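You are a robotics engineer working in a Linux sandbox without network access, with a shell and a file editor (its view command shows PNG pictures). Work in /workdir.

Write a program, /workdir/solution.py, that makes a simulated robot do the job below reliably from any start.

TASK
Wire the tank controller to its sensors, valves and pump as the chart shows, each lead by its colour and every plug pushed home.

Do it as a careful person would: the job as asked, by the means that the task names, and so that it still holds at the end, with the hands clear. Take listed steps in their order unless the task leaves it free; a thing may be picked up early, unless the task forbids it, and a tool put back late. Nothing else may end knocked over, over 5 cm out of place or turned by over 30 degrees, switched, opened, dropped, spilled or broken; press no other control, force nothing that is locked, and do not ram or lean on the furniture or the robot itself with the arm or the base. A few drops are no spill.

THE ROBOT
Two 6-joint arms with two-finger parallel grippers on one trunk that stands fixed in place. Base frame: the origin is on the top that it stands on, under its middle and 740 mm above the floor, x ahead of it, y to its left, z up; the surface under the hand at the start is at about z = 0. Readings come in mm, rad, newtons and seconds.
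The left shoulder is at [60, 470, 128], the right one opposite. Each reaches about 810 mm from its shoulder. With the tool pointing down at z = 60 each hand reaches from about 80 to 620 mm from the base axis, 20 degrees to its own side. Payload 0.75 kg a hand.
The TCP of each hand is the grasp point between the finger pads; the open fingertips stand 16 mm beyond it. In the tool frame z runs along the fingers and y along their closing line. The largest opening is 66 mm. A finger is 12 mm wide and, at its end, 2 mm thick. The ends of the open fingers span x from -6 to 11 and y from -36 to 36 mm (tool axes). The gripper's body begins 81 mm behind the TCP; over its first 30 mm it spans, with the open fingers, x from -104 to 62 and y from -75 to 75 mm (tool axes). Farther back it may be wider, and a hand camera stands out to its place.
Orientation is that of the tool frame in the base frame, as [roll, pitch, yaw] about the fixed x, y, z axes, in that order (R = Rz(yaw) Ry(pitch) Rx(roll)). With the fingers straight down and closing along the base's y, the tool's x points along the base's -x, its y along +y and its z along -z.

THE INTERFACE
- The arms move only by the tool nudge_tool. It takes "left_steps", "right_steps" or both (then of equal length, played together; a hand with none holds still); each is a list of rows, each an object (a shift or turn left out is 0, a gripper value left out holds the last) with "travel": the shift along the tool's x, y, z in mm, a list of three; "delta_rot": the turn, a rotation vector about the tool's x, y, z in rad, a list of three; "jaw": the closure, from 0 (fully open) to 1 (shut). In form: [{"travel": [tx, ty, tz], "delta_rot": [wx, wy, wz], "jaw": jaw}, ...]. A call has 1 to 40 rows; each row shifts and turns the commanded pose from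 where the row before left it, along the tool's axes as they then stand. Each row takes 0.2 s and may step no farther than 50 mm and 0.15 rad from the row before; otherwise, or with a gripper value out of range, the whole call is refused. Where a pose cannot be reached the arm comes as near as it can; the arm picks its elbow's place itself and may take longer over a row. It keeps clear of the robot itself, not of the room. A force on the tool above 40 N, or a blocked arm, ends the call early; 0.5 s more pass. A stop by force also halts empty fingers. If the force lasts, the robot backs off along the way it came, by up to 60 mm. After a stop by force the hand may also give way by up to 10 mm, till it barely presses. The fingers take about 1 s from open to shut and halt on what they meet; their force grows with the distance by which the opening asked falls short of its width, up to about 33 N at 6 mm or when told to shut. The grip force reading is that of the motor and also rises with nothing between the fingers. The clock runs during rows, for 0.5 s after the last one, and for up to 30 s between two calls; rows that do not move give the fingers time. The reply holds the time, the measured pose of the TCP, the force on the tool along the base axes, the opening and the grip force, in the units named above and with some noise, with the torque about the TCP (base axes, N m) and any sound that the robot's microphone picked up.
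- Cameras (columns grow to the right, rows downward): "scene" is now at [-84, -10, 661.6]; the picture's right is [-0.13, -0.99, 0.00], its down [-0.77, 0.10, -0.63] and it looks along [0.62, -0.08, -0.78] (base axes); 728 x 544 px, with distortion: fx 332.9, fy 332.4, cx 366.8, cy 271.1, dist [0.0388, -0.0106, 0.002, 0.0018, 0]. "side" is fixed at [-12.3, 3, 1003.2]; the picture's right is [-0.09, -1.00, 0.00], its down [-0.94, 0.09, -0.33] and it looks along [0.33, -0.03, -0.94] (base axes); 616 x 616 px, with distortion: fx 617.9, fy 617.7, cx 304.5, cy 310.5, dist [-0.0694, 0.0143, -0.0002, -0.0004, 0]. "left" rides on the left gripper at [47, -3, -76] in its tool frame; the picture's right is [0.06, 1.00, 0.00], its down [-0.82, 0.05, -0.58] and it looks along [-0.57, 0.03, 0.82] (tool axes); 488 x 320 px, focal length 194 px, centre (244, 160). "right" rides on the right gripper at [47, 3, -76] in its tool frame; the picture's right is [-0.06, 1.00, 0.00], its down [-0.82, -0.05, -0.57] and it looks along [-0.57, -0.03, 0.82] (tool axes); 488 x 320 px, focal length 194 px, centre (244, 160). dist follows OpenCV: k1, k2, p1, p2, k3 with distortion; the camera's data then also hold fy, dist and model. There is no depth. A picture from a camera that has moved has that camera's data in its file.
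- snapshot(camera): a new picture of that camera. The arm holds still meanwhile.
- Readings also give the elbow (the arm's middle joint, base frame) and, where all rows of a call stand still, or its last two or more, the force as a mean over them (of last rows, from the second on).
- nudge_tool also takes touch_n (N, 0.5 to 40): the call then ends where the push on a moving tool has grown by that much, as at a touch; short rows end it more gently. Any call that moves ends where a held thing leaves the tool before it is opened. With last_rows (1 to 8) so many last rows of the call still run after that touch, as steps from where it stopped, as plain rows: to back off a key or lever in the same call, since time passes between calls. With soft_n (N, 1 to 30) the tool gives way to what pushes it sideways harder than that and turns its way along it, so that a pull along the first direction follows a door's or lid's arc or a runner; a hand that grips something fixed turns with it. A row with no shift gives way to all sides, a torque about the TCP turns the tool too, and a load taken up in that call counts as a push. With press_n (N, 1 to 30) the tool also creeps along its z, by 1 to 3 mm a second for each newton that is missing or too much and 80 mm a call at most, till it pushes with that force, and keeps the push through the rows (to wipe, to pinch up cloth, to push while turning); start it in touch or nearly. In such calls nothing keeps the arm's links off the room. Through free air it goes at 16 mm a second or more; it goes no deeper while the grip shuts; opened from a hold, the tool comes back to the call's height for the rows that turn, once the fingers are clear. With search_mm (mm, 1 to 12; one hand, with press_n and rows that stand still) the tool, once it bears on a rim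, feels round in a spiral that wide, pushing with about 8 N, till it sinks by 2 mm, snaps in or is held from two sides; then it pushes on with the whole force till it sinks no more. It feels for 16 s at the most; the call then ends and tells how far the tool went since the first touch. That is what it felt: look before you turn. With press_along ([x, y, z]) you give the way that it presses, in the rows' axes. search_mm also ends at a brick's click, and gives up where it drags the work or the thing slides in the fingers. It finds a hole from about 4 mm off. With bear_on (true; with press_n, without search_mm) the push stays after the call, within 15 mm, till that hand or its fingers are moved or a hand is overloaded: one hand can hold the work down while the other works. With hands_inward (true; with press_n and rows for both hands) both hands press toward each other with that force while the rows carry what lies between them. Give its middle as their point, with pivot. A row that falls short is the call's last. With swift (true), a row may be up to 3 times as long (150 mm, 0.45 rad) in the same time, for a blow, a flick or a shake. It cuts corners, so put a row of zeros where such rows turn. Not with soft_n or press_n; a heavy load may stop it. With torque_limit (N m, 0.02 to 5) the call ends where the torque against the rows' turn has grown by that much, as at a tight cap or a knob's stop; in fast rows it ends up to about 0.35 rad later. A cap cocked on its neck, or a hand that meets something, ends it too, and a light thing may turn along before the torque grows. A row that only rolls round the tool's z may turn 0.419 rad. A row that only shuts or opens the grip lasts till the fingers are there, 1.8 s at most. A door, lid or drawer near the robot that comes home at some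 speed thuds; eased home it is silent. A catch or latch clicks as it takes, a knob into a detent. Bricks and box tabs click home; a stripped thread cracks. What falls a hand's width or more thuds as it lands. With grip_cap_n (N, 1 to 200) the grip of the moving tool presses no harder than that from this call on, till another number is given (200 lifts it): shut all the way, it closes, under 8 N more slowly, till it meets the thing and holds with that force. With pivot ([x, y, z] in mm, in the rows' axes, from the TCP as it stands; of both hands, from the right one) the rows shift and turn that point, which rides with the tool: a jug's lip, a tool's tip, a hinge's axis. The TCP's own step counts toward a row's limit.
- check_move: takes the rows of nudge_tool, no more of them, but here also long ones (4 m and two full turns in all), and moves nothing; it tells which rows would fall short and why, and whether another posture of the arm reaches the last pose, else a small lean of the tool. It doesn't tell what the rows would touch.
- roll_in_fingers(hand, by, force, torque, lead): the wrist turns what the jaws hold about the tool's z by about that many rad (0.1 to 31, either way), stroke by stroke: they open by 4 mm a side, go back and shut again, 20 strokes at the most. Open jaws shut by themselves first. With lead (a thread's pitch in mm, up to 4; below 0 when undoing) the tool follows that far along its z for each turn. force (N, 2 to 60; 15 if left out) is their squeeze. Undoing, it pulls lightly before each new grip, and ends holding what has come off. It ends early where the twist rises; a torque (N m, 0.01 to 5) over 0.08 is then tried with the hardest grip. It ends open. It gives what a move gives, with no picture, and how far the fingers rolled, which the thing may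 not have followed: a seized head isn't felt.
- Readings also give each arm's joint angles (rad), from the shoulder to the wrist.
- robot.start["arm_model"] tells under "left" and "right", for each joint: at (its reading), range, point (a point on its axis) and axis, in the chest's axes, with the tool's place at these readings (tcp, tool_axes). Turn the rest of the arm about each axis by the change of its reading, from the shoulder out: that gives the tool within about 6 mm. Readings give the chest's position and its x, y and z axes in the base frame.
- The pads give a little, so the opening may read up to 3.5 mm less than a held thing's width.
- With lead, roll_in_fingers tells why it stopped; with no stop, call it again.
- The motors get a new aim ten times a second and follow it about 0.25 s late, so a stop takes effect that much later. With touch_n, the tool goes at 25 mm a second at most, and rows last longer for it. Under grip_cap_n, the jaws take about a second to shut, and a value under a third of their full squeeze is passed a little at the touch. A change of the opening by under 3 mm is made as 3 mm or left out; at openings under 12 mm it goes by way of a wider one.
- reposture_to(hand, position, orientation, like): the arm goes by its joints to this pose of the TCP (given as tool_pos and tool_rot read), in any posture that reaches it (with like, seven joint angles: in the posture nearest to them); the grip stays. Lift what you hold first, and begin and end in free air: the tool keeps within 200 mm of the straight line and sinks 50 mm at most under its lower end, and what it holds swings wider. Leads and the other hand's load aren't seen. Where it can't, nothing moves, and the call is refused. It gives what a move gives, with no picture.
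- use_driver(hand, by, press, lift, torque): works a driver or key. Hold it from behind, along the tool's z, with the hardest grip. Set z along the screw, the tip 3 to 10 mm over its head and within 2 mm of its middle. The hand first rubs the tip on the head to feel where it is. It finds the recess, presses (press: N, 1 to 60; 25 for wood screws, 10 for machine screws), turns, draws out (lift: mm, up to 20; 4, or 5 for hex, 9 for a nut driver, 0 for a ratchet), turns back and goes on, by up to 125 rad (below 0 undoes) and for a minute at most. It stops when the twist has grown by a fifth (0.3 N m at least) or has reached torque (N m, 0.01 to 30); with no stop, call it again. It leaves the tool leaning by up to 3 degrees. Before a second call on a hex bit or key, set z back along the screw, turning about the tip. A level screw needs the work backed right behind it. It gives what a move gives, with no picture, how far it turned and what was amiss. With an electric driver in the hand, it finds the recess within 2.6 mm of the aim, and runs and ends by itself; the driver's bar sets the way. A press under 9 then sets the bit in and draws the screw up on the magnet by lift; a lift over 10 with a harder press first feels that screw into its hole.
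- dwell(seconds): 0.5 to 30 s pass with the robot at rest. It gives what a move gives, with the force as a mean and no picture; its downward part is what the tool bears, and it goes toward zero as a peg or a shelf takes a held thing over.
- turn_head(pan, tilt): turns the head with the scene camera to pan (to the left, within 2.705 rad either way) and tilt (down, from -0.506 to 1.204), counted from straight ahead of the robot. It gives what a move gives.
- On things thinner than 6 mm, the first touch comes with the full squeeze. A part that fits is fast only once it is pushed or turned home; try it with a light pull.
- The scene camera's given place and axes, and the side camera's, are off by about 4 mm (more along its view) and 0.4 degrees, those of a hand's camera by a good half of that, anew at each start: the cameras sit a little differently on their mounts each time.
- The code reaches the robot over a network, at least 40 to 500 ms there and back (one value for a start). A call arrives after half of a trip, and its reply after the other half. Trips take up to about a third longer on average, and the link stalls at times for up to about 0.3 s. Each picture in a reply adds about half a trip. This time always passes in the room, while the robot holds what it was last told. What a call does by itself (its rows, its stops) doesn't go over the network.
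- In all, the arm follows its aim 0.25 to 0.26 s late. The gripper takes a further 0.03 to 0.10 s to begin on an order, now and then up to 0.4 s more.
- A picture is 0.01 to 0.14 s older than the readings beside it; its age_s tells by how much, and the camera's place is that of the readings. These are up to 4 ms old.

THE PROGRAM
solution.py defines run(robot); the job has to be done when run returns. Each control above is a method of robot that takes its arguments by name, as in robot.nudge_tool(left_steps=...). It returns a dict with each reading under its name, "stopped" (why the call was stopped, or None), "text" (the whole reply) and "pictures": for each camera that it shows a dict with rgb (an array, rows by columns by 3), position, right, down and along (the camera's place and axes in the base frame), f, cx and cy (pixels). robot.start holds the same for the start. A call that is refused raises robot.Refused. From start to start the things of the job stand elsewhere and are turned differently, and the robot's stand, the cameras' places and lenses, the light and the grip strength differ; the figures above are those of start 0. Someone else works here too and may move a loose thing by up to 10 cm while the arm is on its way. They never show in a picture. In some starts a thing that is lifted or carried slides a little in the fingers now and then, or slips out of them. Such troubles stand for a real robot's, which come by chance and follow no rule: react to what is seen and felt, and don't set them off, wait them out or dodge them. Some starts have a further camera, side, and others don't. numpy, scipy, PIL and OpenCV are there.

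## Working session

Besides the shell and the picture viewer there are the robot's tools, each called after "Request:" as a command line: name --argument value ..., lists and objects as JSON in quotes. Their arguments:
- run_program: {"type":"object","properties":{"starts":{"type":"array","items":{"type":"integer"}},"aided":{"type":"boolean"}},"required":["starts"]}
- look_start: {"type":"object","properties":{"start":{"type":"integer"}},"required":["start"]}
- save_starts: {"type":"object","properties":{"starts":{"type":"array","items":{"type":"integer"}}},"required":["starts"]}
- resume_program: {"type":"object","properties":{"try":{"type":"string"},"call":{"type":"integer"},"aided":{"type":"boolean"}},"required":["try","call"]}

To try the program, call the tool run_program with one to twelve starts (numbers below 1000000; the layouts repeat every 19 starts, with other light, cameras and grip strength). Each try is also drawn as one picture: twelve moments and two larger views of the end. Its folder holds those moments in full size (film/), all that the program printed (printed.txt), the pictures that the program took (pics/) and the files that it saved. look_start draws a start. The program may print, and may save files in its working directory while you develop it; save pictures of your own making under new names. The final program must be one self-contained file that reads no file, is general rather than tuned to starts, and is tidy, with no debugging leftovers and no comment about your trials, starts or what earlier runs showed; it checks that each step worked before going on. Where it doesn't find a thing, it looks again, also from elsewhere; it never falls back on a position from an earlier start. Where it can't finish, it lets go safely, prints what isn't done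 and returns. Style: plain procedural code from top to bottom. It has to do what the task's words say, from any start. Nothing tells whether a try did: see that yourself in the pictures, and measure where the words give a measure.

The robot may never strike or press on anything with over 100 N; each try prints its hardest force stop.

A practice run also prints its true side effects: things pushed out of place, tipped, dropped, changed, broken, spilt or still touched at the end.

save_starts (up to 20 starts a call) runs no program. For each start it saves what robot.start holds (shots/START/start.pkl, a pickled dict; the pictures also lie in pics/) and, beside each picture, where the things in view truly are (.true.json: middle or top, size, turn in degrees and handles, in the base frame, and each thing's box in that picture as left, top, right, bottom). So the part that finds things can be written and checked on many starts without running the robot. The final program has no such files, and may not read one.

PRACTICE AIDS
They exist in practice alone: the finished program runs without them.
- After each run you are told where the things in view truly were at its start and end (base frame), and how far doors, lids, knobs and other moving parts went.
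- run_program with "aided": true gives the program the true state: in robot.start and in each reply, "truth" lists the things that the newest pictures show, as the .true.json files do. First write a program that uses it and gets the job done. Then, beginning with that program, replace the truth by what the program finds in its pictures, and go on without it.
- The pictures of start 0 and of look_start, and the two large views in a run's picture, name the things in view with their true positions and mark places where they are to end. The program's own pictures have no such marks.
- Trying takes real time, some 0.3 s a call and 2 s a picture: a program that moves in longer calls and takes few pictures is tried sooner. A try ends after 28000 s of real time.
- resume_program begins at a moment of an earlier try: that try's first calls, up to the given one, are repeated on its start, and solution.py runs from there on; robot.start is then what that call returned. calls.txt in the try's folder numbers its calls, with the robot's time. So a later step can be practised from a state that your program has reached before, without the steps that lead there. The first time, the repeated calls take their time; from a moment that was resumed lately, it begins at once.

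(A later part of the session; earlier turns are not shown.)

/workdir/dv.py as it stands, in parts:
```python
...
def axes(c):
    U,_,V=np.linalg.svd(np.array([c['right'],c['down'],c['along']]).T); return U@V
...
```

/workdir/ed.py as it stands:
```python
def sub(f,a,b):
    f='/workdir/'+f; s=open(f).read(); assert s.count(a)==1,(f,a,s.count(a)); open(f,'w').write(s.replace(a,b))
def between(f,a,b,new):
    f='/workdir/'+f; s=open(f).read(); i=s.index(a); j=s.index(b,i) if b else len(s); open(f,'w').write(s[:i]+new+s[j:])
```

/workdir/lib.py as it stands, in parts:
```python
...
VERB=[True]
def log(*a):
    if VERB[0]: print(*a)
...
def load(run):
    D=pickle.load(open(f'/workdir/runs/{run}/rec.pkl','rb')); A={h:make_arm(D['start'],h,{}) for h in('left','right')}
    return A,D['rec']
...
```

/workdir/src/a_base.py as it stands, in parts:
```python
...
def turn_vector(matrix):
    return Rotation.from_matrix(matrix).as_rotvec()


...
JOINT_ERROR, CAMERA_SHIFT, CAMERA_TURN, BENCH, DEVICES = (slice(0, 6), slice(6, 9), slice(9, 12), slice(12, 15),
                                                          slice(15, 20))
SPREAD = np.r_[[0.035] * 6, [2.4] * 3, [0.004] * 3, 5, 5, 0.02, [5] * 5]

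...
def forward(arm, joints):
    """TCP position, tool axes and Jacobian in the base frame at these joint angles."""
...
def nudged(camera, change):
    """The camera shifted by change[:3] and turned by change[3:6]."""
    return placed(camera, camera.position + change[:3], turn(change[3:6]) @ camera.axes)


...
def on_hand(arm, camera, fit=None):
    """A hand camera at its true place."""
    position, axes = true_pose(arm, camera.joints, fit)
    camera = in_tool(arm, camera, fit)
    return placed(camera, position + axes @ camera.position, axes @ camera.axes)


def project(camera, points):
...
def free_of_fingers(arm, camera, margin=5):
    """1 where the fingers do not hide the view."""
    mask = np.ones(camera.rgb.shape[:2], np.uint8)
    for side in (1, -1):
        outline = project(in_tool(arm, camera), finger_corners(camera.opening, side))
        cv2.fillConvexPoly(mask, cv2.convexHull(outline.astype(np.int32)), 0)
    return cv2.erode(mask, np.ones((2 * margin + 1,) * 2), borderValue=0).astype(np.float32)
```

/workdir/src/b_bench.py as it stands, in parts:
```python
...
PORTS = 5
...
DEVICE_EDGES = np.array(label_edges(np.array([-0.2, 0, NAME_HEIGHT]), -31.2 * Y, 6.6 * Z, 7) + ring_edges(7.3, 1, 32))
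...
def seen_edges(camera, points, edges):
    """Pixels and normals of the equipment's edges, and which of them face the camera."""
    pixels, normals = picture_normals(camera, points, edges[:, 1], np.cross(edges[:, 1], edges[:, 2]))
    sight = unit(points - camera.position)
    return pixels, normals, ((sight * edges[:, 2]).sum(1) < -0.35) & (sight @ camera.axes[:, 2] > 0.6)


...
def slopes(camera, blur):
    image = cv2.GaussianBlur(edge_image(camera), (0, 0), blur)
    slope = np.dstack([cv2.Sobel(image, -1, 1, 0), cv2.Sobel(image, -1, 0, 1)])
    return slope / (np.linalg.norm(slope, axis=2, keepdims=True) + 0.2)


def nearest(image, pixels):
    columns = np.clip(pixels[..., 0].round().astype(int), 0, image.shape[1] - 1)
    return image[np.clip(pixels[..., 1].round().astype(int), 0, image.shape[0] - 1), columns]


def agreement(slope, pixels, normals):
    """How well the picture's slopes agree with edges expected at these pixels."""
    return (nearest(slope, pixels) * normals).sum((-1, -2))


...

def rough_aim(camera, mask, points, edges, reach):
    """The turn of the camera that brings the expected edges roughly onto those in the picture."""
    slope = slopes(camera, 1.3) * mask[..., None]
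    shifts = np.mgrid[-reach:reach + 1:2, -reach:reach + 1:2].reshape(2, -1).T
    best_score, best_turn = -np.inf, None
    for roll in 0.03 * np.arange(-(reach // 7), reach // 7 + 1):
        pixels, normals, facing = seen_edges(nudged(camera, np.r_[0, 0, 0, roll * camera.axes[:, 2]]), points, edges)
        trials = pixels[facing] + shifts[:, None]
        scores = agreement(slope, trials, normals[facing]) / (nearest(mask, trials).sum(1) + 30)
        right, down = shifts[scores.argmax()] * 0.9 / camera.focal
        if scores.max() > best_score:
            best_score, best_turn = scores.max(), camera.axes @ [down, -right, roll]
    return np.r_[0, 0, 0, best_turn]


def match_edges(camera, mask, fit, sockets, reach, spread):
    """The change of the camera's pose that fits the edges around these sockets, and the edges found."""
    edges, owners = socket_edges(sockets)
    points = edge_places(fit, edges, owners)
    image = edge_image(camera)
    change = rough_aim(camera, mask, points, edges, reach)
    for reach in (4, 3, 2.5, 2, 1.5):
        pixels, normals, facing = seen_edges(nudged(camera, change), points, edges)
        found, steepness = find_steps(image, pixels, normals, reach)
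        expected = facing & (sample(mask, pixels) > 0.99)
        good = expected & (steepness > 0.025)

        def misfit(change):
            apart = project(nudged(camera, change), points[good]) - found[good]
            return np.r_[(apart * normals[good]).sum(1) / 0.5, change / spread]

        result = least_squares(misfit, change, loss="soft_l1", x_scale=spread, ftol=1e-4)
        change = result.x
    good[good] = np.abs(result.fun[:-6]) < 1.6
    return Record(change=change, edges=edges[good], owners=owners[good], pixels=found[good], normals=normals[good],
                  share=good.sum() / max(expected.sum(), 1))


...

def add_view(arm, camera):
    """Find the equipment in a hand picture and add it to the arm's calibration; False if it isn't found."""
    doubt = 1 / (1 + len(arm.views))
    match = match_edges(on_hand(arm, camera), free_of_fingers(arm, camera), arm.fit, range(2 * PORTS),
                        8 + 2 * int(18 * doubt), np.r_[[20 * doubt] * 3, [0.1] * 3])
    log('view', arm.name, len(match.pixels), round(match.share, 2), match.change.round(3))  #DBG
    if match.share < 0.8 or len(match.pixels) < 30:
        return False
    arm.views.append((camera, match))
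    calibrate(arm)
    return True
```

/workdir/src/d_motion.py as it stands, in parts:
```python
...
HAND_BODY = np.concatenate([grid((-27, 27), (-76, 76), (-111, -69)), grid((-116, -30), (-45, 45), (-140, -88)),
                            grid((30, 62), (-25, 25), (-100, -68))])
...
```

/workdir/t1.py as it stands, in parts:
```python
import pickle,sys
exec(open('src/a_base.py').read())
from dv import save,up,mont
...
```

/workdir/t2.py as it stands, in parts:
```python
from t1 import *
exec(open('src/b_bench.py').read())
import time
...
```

```bash
cd /workdir; cat runs/018_start13/log.txt | head -40; grep -h " view " runs/018_start*/log.txt | awk '{print $5}' | sort -n | uniq -c | head -30
```

```text
   5.1 bench [412.  36.   0.] [ 313.  195. -199. -297. -397.]
  10.4 view left 346 0.93 [-7.4  7.3  0.9  0.   0.   0. ]
  14.1 view left 227 0.99 [-0.4  1.   0.5 -0.  -0.   0. ]
  18.1 view left 268 1.0 [-0.7  0.5 -1.9  0.  -0.  -0. ]
  21.0 view left 157 1.0 [ 0.8 -0.8  0.3  0.   0.   0. ]
  23.2 view left 196 0.88 [ 0.3  0.1  0.1 -0.  -0.   0. ]
  25.8 view left 171 0.8 [ 3.8 -4.5 -1.5  0.   0.   0. ]
  28.2 view left 117 0.71 [ 3.8 -1.3 -2.3 -0.   0.  -0. ]
  31.2 view left 114 0.7 [-0.6 -1.7 -0.9 -0.  -0.  -0. ]
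      1 0.13
      1 0.21
      1 0.22
      1 0.25
      1 0.3
      1 0.39
      1 0.48
      1 0.66
      1 0.7
      1 0.71
      2 0.8
      1 0.84
      1 0.88
      1 0.89
      2 0.91
      1 0.92
      1 0.93
      1 0.94
      1 0.95
      3 0.96
      5 0.97
      2 0.98
     10 0.99
    133 1.0
```

```bash
cd /workdir; for f in runs/018_start*/log.txt; do echo $f $(grep " bench " $f | cut -c13-); grep " view " $f | awk '{printf "%s:%s/%s ", substr($3,1,1),$4,$5}'; echo; done
```

```text
runs/018_start10/log.txt [322. 132. 0.] [ 321. 199. -200. -301. -401.]
l:382/1.0 l:241/1.0 l:262/1.0 l:163/1.0 l:227/1.0 l:215/1.0 l:104/1.0 r:110/0.3 r:251/0.99 r:253/1.0 r:153/1.0 r:223/0.99 r:243/0.99 r:156/1.0 r:108/1.0 
runs/018_start11/log.txt [370. -16. 0.] [ 319. 199. -200. -300. -399.]
l:154/0.39 l:248/1.0 l:264/1.0 l:162/1.0 l:229/1.0 l:209/1.0 l:104/1.0 r:182/0.48 r:184/1.0 r:253/1.0 r:161/1.0 r:225/1.0 r:233/1.0 r:156/1.0 r:105/1.0 
runs/018_start12/log.txt [412. 26. 0.] [ 317. 198. -198. -297. -396.]
l:353/0.99 l:233/1.0 l:268/1.0 l:163/1.0 l:231/1.0 l:210/0.96 l:104/1.0 r:370/0.97 r:229/1.0 r:269/1.0 r:150/1.0 r:237/1.0 r:239/0.92 r:156/1.0 r:106/1.0 
runs/018_start13/log.txt [412. 36. 0.] [ 313. 195. -199. -297. -397.]
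l:346/0.93 l:227/0.99 l:268/1.0 l:157/1.0 l:196/0.88 l:171/0.8 l:117/0.71 l:114/0.7 
runs/018_start2/log.txt [376. -22. 0.] [ 322. 201. -202. -303. -403.]
l:322/0.91 l:231/0.99 l:262/1.0 l:155/1.0 l:230/1.0 l:215/1.0 l:104/1.0 r:79/0.22 r:181/0.97 r:260/1.0 r:167/1.0 r:219/1.0 r:224/0.96 r:156/1.0 r:104/1.0 
runs/018_start3/log.txt [416. -66. 0.] [ 320. 199. -198. -299. -398.]
l:356/0.99 l:237/1.0 l:252/1.0 l:166/1.0 l:222/1.0 l:211/1.0 l:104/1.0 r:347/0.96 r:237/1.0 r:253/1.0 r:162/1.0 r:220/1.0 r:222/0.97 r:156/1.0 r:104/1.0 
runs/018_start4/log.txt [428. 28. 0.] [ 320. 200. -200. -301. -401.]
l:357/1.0 l:232/1.0 l:268/1.0 l:157/1.0 l:208/1.0 l:209/1.0 l:104/1.0 r:48/0.13 r:203/1.0 r:266/1.0 r:155/1.0 r:223/1.0 r:239/1.0 r:156/1.0 r:105/1.0 
runs/018_start5/log.txt [422. 32. 0.] [ 320. 199. -200. -300. -399.]
l:78/0.21 l:200/1.0 l:268/0.99 l:160/1.0 l:232/1.0 l:217/1.0 l:104/1.0 r:376/1.0 r:226/1.0 r:266/1.0 r:155/1.0 r:218/1.0 r:233/0.97 r:156/1.0 r:106/1.0 
runs/018_start6/log.txt [372. 28. 0.] [ 321. 203. -199. -301. -403.]
l:363/0.99 l:225/1.0 l:264/1.0 l:156/1.0 l:221/1.0 l:212/1.0 l:104/1.0 r:384/0.99 r:221/1.0 r:260/1.0 r:151/1.0 r:236/1.0 r:226/0.95 r:156/1.0 r:108/1.0 
runs/018_start7/log.txt [418. -66. 0.] [ 317. 199. -199. -298. -400.]
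l:398/1.0 l:236/1.0 l:254/1.0 l:157/1.0 l:228/1.0 l:210/0.97 l:104/1.0 r:382/1.0 r:217/1.0 r:276/1.0 r:150/1.0 r:254/1.0 r:263/1.0 r:156/1.0 r:108/1.0 
runs/018_start8/log.txt [376. -68. 0.] [ 320. 200. -198. -299. -399.]
l:367/0.98 l:217/1.0 l:258/1.0 l:151/1.0 l:224/1.0 l:224/1.0 l:104/1.0 r:358/1.0 r:225/1.0 r:267/1.0 r:151/1.0 r:223/1.0 r:244/1.0 r:156/1.0 r:105/1.0 
runs/018_start9/log.txt [380. 78. 0.] [ 329. 203. -205. -306. -408.]
l:89/0.25 l:196/1.0 l:248/1.0 l:160/1.0 l:218/0.98 l:178/0.84 l:67/0.66 l:66/0.89 r:334/0.94 r:224/1.0 r:249/1.0 r:152/1.0 r:217/1.0 r:192/0.8 r:142/0.91 r:105/1.0 
```

```bash
cd /workdir; cat > t21.py <<'EOF'
exec(open('lib.py').read())
VERB[0]=False
for d in sorted(glob.glob('runs/018_start*')):
    run=d[5:]; A,R=load(run)
    l=[x for x in open(d+'/log.txt') if ' bench ' in x][0]
    import re
    g=re.findall(r'\[(.*?)\]',l); place=np.array(g[0].split(),float); dev=np.array(g[1].split(),float)
    for h in A:
        F=[r for r in R if r['kind']=='fit' and r['arm']==h]
        V=[r for r in R if r['kind']=='view' and r['arm']==h]
        if not F: continue
        a=A[h]; a.fit[BENCH]=place; a.fit[DEVICES]=dev
        c=V[0]['camera']
        c0=on_hand(a,c); c1=on_hand(a,c,F[0]['fit'])
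        P=np.array([[0,y,40.] for y in(-92,0,92)])
        dd=project(c1,P)-project(c0,P)
        m=match_edges(c0,free_of_fingers(a,c),a.fit,range(10),44,np.r_[[20]*3,[.1]*3])
        print(run,h,'share %.2f'%m.share,'pix',dd.round().ravel(),'dpos',(c1.position-c0.position).round(),'rot',np.degrees(turn_vector(c0.axes.T@c1.axes)).round(1))
EOF
python3 t21.py
```

```text
018_start10 left share 1.00 pix [4. 0. 4. 1. 5. 2.] dpos [ 2. -0. -1.] rot [ 0.6 -0.7 -0.7]
018_start10 right share 0.30 pix [-25. -17. -19.  -5. -21.   6.] dpos [-6.  9. -2.] rot [-3.3  5.7 -4.5]
018_start11 left share 0.39 pix [ 12.  -1.   8. -11.  12. -21.] dpos [-4.  0.  1.] rot [-3.4 -4.6  3.4]
018_start11 right share 0.48 pix [18. -2. 22. -4. 34. -6.] dpos [13. -7. -3.] rot [ 1.6 -3.5 -1.1]
018_start12 left share 0.99 pix [-16.  -6. -11.  -5.  -9.  -5.] dpos [ 2.  2. -2.] rot [-1.1  1.9  1.1]
018_start12 right share 0.97 pix [ 7.  8.  3.  6. -0.  4.] dpos [-11.  -3.  -2.] rot [-1.  -0.7  1.2]
018_start2 left share 0.91 pix [-9. -7. -5.  8. -7. 21.] dpos [10.  3.  1.] rot [ 5.   4.3 -6.3]
018_start2 right share 0.22 pix [16. -8. 22. -8. 32. -8.] dpos [ 16. -12.  -1.] rot [ 1.6 -1.6 -1.4]
018_start3 left share 0.99 pix [-12.   1. -11.  -2. -10.  -5.] dpos [1. 8. 1.] rot [-0.4 -0.1  1.9]
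018_start3 right share 0.96 pix [ 1. 23. -5. 10. -5. -4.] dpos [-1.  5. -1.] rot [ 2.4 -3.8  6.8]
018_start4 left share 1.00 pix [ -3. -14.   2.  -9.   5.  -4.] dpos [ 9. -3.  2.] rot [ 0.3  1.5 -2.1]
018_start4 right share 0.13 pix [  2. -13.   8. -12.  14. -10.] dpos [11. -6. -0.] rot [-0.3  0.3 -1.1]
018_start5 left share 0.21 pix [-14.  -6. -10.  -9.  -7. -12.] dpos [4. 6. 0.] rot [-1.2 -0.2  2. ]
018_start5 right share 1.00 pix [-3. -3. -1. -2. -1.  0.] dpos [ 3. -0.  0.] rot [ 0.2  0.8 -0.6]
018_start6 left share 0.99 pix [ 4. -3.  3.  1.  2.  5.] dpos [ 1. -1.  3.] rot [ 0.9  0.7 -2.2]
018_start6 right share 0.99 pix [ 4.  8.  2. 11. -2. 14.] dpos [-1. -6. -0.] rot [ 2.3  1.5 -0.9]
018_start7 left share 1.00 pix [7. 7. 3. 4. 2. 1.] dpos [-3.  5.  1.] rot [ 0.4 -2.4  0.4]
018_start7 right share 1.00 pix [ -8. -10.  -8.  -9.  -8.  -7.] dpos [-5. 11.  1.] rot [-3.  -0.2 -1.1]
018_start8 left share 0.98 pix [-7.  7. -8.  2. -8. -2.] dpos [2. 6. 3.] rot [ 1.2 -0.7  2.6]
018_start8 right share 1.00 pix [0. 2. 2. 1. 3. 1.] dpos [ 6. -2. -1.] rot [1.4 0.1 0.1]
018_start9 left share 0.25 pix [-35. -24. -17. -12. -10.  -3.] dpos [21.  3. -3.] rot [ 2.   5.  -2.1]
018_start9 right share 0.94 pix [-6. -0. -3. -4.  2. -8.] dpos [11.  1. -1.] rot [ 1.3 -0.5  1.8]
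```

```bash
cd /workdir; cp -r src src_018; python3 - <<'EOF'
from ed import *
between('src/b_bench.py','def rough_aim','def match_edges','''def rough_aim(camera, mask, points, edges, reach):
    """The change of the camera's pose that brings the expected edges roughly onto those in the picture."""
    slope = slopes(camera, 1.3) * mask[..., None]
    shifts = np.mgrid[-reach:reach + 1:2, -reach:reach + 1:2].reshape(2, -1).T
    best_score, best_change = -np.inf, None
    for roll, closer in product(*(step * np.arange(-count, count + 1) for step, count in ((0.03, reach // 9), (7, reach // 14)))):
        trial = nudged(camera, np.outer([closer, roll], camera.axes[:, 2]).ravel())
        pixels, normals, facing = seen_edges(trial, points, edges)
        trials = pixels[facing] + shifts[:, None]
        scores = agreement(slope, trials, normals[facing]) / (nearest(mask, trials).sum(1) + 30)
        right, down = shifts[scores.argmax()] * 0.9 / camera.focal
        if scores.max() > best_score:
            best_score, best_change = scores.max(), np.r_[closer * camera.axes[:, 2], camera.axes @ [down, -right, roll]]
    return best_change


''')
sub('src/b_bench.py','''def add_view(arm, camera):''','''def devices_in_view(camera, mask, fit):
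    """The fit with each device that the picture shows moved along the row onto its edges."""
    fit, slope = fit.copy(), slopes(camera, 0.7) * mask[..., None]
    shifts = np.arange(-14, 14.1, 0.5)
    for device in range(PORTS):
        points = DEVICE_EDGES[:, 0] + fit[DEVICES][device] * Y
        _, normals, facing = seen_edges(camera, points, DEVICE_EDGES)
        scores = agreement(slope, project(camera, points[facing] + shifts[:, None, None] * Y), normals[facing])
        if scores.max() > 0.3 * len(points):
            fit[DEVICES][device] += shifts[scores.argmax()]
    return fit


def add_view(arm, camera):''')
sub('src/b_bench.py','''    match = match_edges(on_hand(arm, camera), free_of_fingers(arm, camera), arm.fit, range(2 * PORTS),
                        8 + 2 * int(18 * doubt), np.r_[[20 * doubt] * 3, [0.1] * 3])
''','''    view, mask, spread = on_hand(arm, camera), free_of_fingers(arm, camera), np.r_[[20 * doubt] * 3, [0.1] * 3]
    match = match_edges(view, mask, arm.fit, range(2 * PORTS if arm.views else PORTS), 8 + 2 * int(18 * doubt), spread)
    view = nudged(view, match.change)
    match = match_edges(view, mask, devices_in_view(view, mask, arm.fit), range(2 * PORTS), 4, spread)
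''')
sub('src/a_base.py','[5] * 5]','[8] * 5]')
EOF
cat > t22.py <<'EOF'
exec(open('lib.py').read())
import re
out=[]
def log(*a):
    if a[0]=='view': out.append('%d/%.2f'%(a[2],a[3]))
for d in sorted(glob.glob('runs/018_start*'))[int(sys.argv[1])::2]:
    run=d[5:]; A,R=load(run)
    l=[x for x in open(d+'/log.txt') if ' bench ' in x][0]
    g=re.findall(r'\[(.*?)\]',l); place=np.array(g[0].split(),float); dev=np.array(g[1].split(),float)
    for h in A:
        F=[r for r in R if r['kind']=='fit' and r['arm']==h]
        V=[r for r in R if r['kind']=='view' and r['arm']==h]
        a=A[h]; a.fit[BENCH]=place; a.fit[DEVICES]=dev; a.first_fit=a.fit.copy(); out.clear(); t=time.time()
        for v in V: add_view(a,v['camera'])
        print(run[4:],h[0],' '.join(out),a.fit[DEVICES].round(1),'%.0fs'%(time.time()-t),flush=True)
EOF
export OMP_NUM_THREADS=1; python3 t22.py 0 > o0.txt & python3 t22.py 1 > o1.txt; wait; cat o0.txt o1.txt
```

```text
start10 l 382/1.00 241/1.00 262/1.00 163/1.00 226/1.00 215/1.00 104/1.00 [ 320.6  200.2 -200.2 -301.  -401. ] 3s
start10 r 395/1.00 247/0.99 252/1.00 151/1.00 227/0.99 247/1.00 156/1.00 108/1.00 [ 321.   199.9 -199.8 -299.9 -399.8] 3s
start12 l 353/0.99 233/1.00 268/1.00 163/1.00 231/1.00 212/0.97 104/1.00 [ 320.9  200.5 -198.  -297.  -396. ] 3s
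start12 r 377/0.99 227/1.00 269/1.00 151/1.00 230/0.95 258/0.99 156/1.00 106/1.00 [ 317.   200.1 -199.9 -299.8 -399.8] 3s
start2 l 348/0.99 231/0.99 262/1.00 159/1.00 231/1.00 215/1.00 104/1.00 [ 320.7  200.3 -202.  -303.  -403. ] 3s
start2 r 352/1.00 182/0.99 260/1.00 163/1.00 222/1.00 235/0.98 156/1.00 104/1.00 [ 322.   201.  -199.7 -299.6 -399.5] 3s
start4 l 357/1.00 232/1.00 268/1.00 157/1.00 208/1.00 209/1.00 104/1.00 [ 320.4  200.2 -199.9 -301.  -401. ] 3s
start4 r 355/1.00 203/1.00 266/1.00 154/1.00 225/1.00 242/1.00 156/1.00 105/1.00 [ 320.   199.7 -199.9 -299.7 -399.8] 3s
start6 l 368/1.00 225/1.00 264/1.00 156/1.00 223/1.00 212/1.00 104/1.00 [ 320.1  200.1 -200.2 -301.  -403. ] 3s
start6 r 389/1.00 221/1.00 260/1.00 151/1.00 236/1.00 241/1.00 156/1.00 108/1.00 [ 321.   199.9 -199.8 -300.  -400.3] 3s
start8 l 373/1.00 217/1.00 258/1.00 151/1.00 224/1.00 224/1.00 104/1.00 [ 320.1  200.  -200.  -299.  -399. ] 3s
start8 r 359/1.00 225/1.00 267/1.00 151/1.00 223/1.00 243/1.00 156/1.00 105/1.00 [ 320.   200.1 -200.  -300.3 -400.6] 3s
start11 l 395/1.00 248/1.00 262/1.00 168/1.00 226/1.00 209/1.00 104/1.00 [ 320.2  200.1 -200.9 -300.  -399. ] 3s
start11 r 370/1.00 183/1.00 254/1.00 156/1.00 227/1.00 234/1.00 156/1.00 105/1.00 [ 319.   199.  -200.2 -300.2 -400.5] 3s
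start13 l 371/1.00 227/1.00 268/1.00 158/1.00 226/1.00 206/0.94 166/1.00 161/1.00 [ 320.1  200.1 -200.  -297.  -397. ] 4s
start13 r  [ 313.  195. -199. -297. -397.] 0s
start3 l 356/0.99 237/1.00 252/1.00 166/1.00 222/1.00 211/1.00 104/1.00 [ 319.8  200.  -198.  -299.  -398. ] 3s
start3 r 361/0.99 237/1.00 253/1.00 162/1.00 220/1.00 224/0.98 156/1.00 104/1.00 [ 320.   199.  -200.  -300.2 -400.6] 3s
start5 l 357/1.00 197/0.99 269/0.99 162/1.00 232/1.00 217/1.00 104/1.00 [ 319.9  199.9 -200.2 -300.  -399. ] 3s
start5 r 377/1.00 226/1.00 266/1.00 155/1.00 220/1.00 235/0.98 156/1.00 106/1.00 [ 320.   199.8 -200.1 -300.2 -400.5] 3s
start7 l 398/1.00 236/1.00 254/1.00 157/1.00 228/1.00 212/0.98 104/1.00 [ 320.1  200.1 -200.3 -298.  -400. ] 3s
start7 r 381/1.00 217/1.00 276/1.00 150/1.00 254/1.00 265/1.00 156/1.00 108/1.00 [ 317.   200.1 -199.7 -299.3 -398.7] 3s
start9 l 346/0.98 194/1.00 246/1.00 160/1.00 227/1.00 211/1.00 104/1.00 81/1.00 [ 320.6  200.3 -205.  -306.  -408. ] 3s
start9 r 354/0.99 224/1.00 249/1.00 152/1.00 217/1.00 243/1.00 156/1.00 105/1.00 [ 329.   203.  -200.  -299.9 -400.1] 3s
```

```bash
cd /workdir; grep -h "TEXT" runs/018_start*/log.txt | grep -v snap | cut -c12-220 | sed 's/[0-9]\+/N/g' | sort | uniq -c | sort -rn | head -20; cat > t23.py <<'EOF'
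exec(open('lib.py').read())
L=[]
for d in sorted(glob.glob('runs/01[68]_start*')):
    run=d[5:]; A,R=load(run)
    for r in R:
        if r['kind']=='move':
            a=A[r['arm']]; p,ax,_=forward(a,r['joints']); P=p+HAND_BODY@ax.T
            dist=np.linalg.norm(P[:,:2]-a.points[0,:2],axis=1); k=dist.argmin()
            err=np.linalg.norm(p-forward(a,r['path'][-1])[0])
            L.append((dist[k],P[k,2],run,r['t'],r['arm'],p,r['joints'],err))
L.sort(key=lambda l:l[0])
for l in L[:45]: print('%.0f z%.0f'%l[:2],l[2],'%.0f'%l[3],l[4][0],l[5].round(),l[6],'%.0f'%l[7])
print(a.points,a.limits)
EOF
python3 t23.py
```

```text
     36 EXT ["left hand out of reach, approached as far as the arm can: row N (row N: the arm would meet the robot's body; short by N.N mm and N.N rad)"]
      3 EXT ['left hand out of reach, approached as far as the arm can: row N (row N: the arm would meet the other arm; short by N.N mm and N.N rad)']
      1 EXT ['heard: thud']
      1 EXT ["right hand out of reach, approached as far as the arm can: row N (row N: the arm can't take that pose from this posture; short by N.N mm and N.N rad)"]
73 z141 018_start10 553 l [207. 488.  70.] [ 0.24 -0.52  2.64 -0.3   1.14  2.  ] 32
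74 z135 018_start10 954 l [207. 490.  67.] [ 0.23 -0.51  2.65 -0.3   1.13  1.99] 34
74 z136 018_start10 1103 l [207. 493.  68.] [ 0.21 -0.51  2.64 -0.3   1.13  1.98] 34
74 z142 018_start10 552 l [208. 488.  71.] [ 0.24 -0.52  2.64 -0.29  1.14  2.  ] 33
74 z139 018_start10 952 l [208. 490.  68.] [ 0.24 -0.51  2.64 -0.3   1.13  2.  ] 34
74 z136 018_start10 1046 l [208. 492.  68.] [ 0.22 -0.52  2.64 -0.3   1.13  1.98] 34
75 z135 018_start10 1048 l [208. 493.  68.] [ 0.21 -0.52  2.65 -0.3   1.12  1.97] 33
75 z140 018_start10 498 l [208. 485.  68.] [ 0.26 -0.5   2.64 -0.3   1.14  2.03] 35
75 z136 018_start10 1150 l [208. 490.  69.] [ 0.23 -0.52  2.64 -0.3   1.13  1.98] 35
75 z137 018_start10 973 l [208. 487.  66.] [ 0.25 -0.5   2.64 -0.3   1.12  2.02] 32
75 z136 018_start10 461 l [208. 489.  68.] [ 0.23 -0.51  2.64 -0.3   1.13  1.98] 35
75 z139 018_start10 497 l [209. 486.  68.] [ 0.25 -0.51  2.64 -0.29  1.13  2.02] 35
75 z139 018_start10 786 l [209. 488.  67.] [ 0.23 -0.51  2.64 -0.29  1.12  1.99] 34
75 z136 018_start10 1102 l [208. 492.  69.] [ 0.22 -0.51  2.64 -0.3   1.13  1.99] 35
75 z141 018_start10 1084 l [209. 490.  69.] [ 0.23 -0.51  2.64 -0.3   1.14  2.  ] 31
75 z140 018_start10 1149 l [209. 489.  69.] [ 0.24 -0.51  2.64 -0.3   1.13  1.99] 36
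75 z135 018_start10 404 l [209. 493.  67.] [ 0.21 -0.51  2.65 -0.3   1.12  1.98] 33
75 z139 018_start10 1027 l [209. 487.  67.] [ 0.25 -0.51  2.64 -0.3   1.13  2.  ] 34
75 z137 018_start10 860 l [208. 488.  65.] [ 0.24 -0.5   2.65 -0.3   1.12  2.  ] 31
75 z142 018_start10 551 l [209. 488.  71.] [ 0.24 -0.52  2.63 -0.29  1.15  2.  ] 33
75 z140 018_start10 951 l [209. 489.  69.] [ 0.23 -0.51  2.64 -0.3   1.13  2.  ] 35
75 z135 018_start10 824 l [209. 490.  67.] [ 0.23 -0.51  2.64 -0.3   1.12  1.99] 34
75 z137 018_start10 879 l [208. 494.  69.] [ 0.2  -0.52  2.64 -0.3   1.13  1.98] 35
75 z137 018_start10 859 l [209. 487.  65.] [ 0.24 -0.5   2.65 -0.3   1.12  2.  ] 31
75 z137 018_start10 422 l [209. 490.  69.] [ 0.23 -0.51  2.64 -0.3   1.13  1.98] 35
75 z139 018_start10 915 l [209. 491.  68.] [ 0.22 -0.51  2.64 -0.3   1.13  2.01] 29
75 z138 018_start10 803 l [210. 485.  67.] [ 0.26 -0.5   2.64 -0.3   1.13  2.05] 34
75 z140 018_start10 421 l [209. 489.  69.] [ 0.24 -0.51  2.64 -0.3   1.13  2.  ] 36
75 z138 018_start10 442 l [209. 486.  67.] [ 0.26 -0.5   2.64 -0.3   1.13  2.02] 34
75 z140 018_start10 785 l [209. 488.  69.] [ 0.24 -0.51  2.64 -0.29  1.13  1.99] 36
75 z139 018_start10 385 l [209. 490.  68.] [ 0.22 -0.51  2.64 -0.29  1.12  2.  ] 30
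75 z137 018_start10 1045 l [209. 491.  69.] [ 0.22 -0.51  2.64 -0.3   1.13  1.98] 35
75 z135 018_start10 823 l [209. 491.  68.] [ 0.23 -0.51  2.64 -0.3   1.13  1.98] 34
75 z135 018_start10 934 l [209. 493.  67.] [ 0.21 -0.51  2.64 -0.3   1.13  1.98] 34
75 z136 018_start10 878 l [209. 493.  69.] [ 0.21 -0.52  2.64 -0.3   1.13  1.98] 35
75 z140 018_start10 1148 l [209. 488.  68.] [ 0.24 -0.51  2.64 -0.3   1.13  2.  ] 35
75 z137 018_start10 805 l [209. 487.  66.] [ 0.25 -0.49  2.64 -0.3   1.12  2.03] 33
76 z136 018_start10 822 l [209. 490.  69.] [ 0.23 -0.51  2.64 -0.3   1.13  1.99] 35
76 z137 018_start10 423 l [209. 489.  69.] [ 0.24 -0.51  2.64 -0.3   1.14  1.99] 36
76 z140 018_start10 913 l [209. 489.  68.] [ 0.23 -0.51  2.64 -0.29  1.13  2.  ] 31
76 z158 018_start10 493 l [210. 480.  87.] [ 0.28 -0.55  2.59 -0.28  1.22  2.01] 36
76 z138 018_start10 1026 l [209. 486.  67.] [ 0.25 -0.5   2.64 -0.3   1.13  2.01] 33
76 z136 018_start10 1100 l [209. 492.  69.] [ 0.21 -0.51  2.64 -0.3   1.13  1.98] 35
76 z140 018_start10 496 l [210. 486.  68.] [ 0.25 -0.5   2.63 -0.29  1.13  2.03] 36
76 z137 018_start10 517 l [209. 492.  69.] [ 0.22 -0.51  2.64 -0.3   1.13  1.98] 35
[[  60.  -470.    80. ]
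 [  60.  -470.   128. ]
 [ 181.1 -300.8  352.2]
 [ 292.2 -145.5  411.8]
 [ 347.7  -67.9  441.6]
 [ 346.6  -69.3  336.8]] [[-3.05  3.05]
 [-1.82  1.22]
 [ 0.03  3.11]
 [-3.05  3.05]
 [-1.83  2.2 ]
 [-3.05  3.05]]
```

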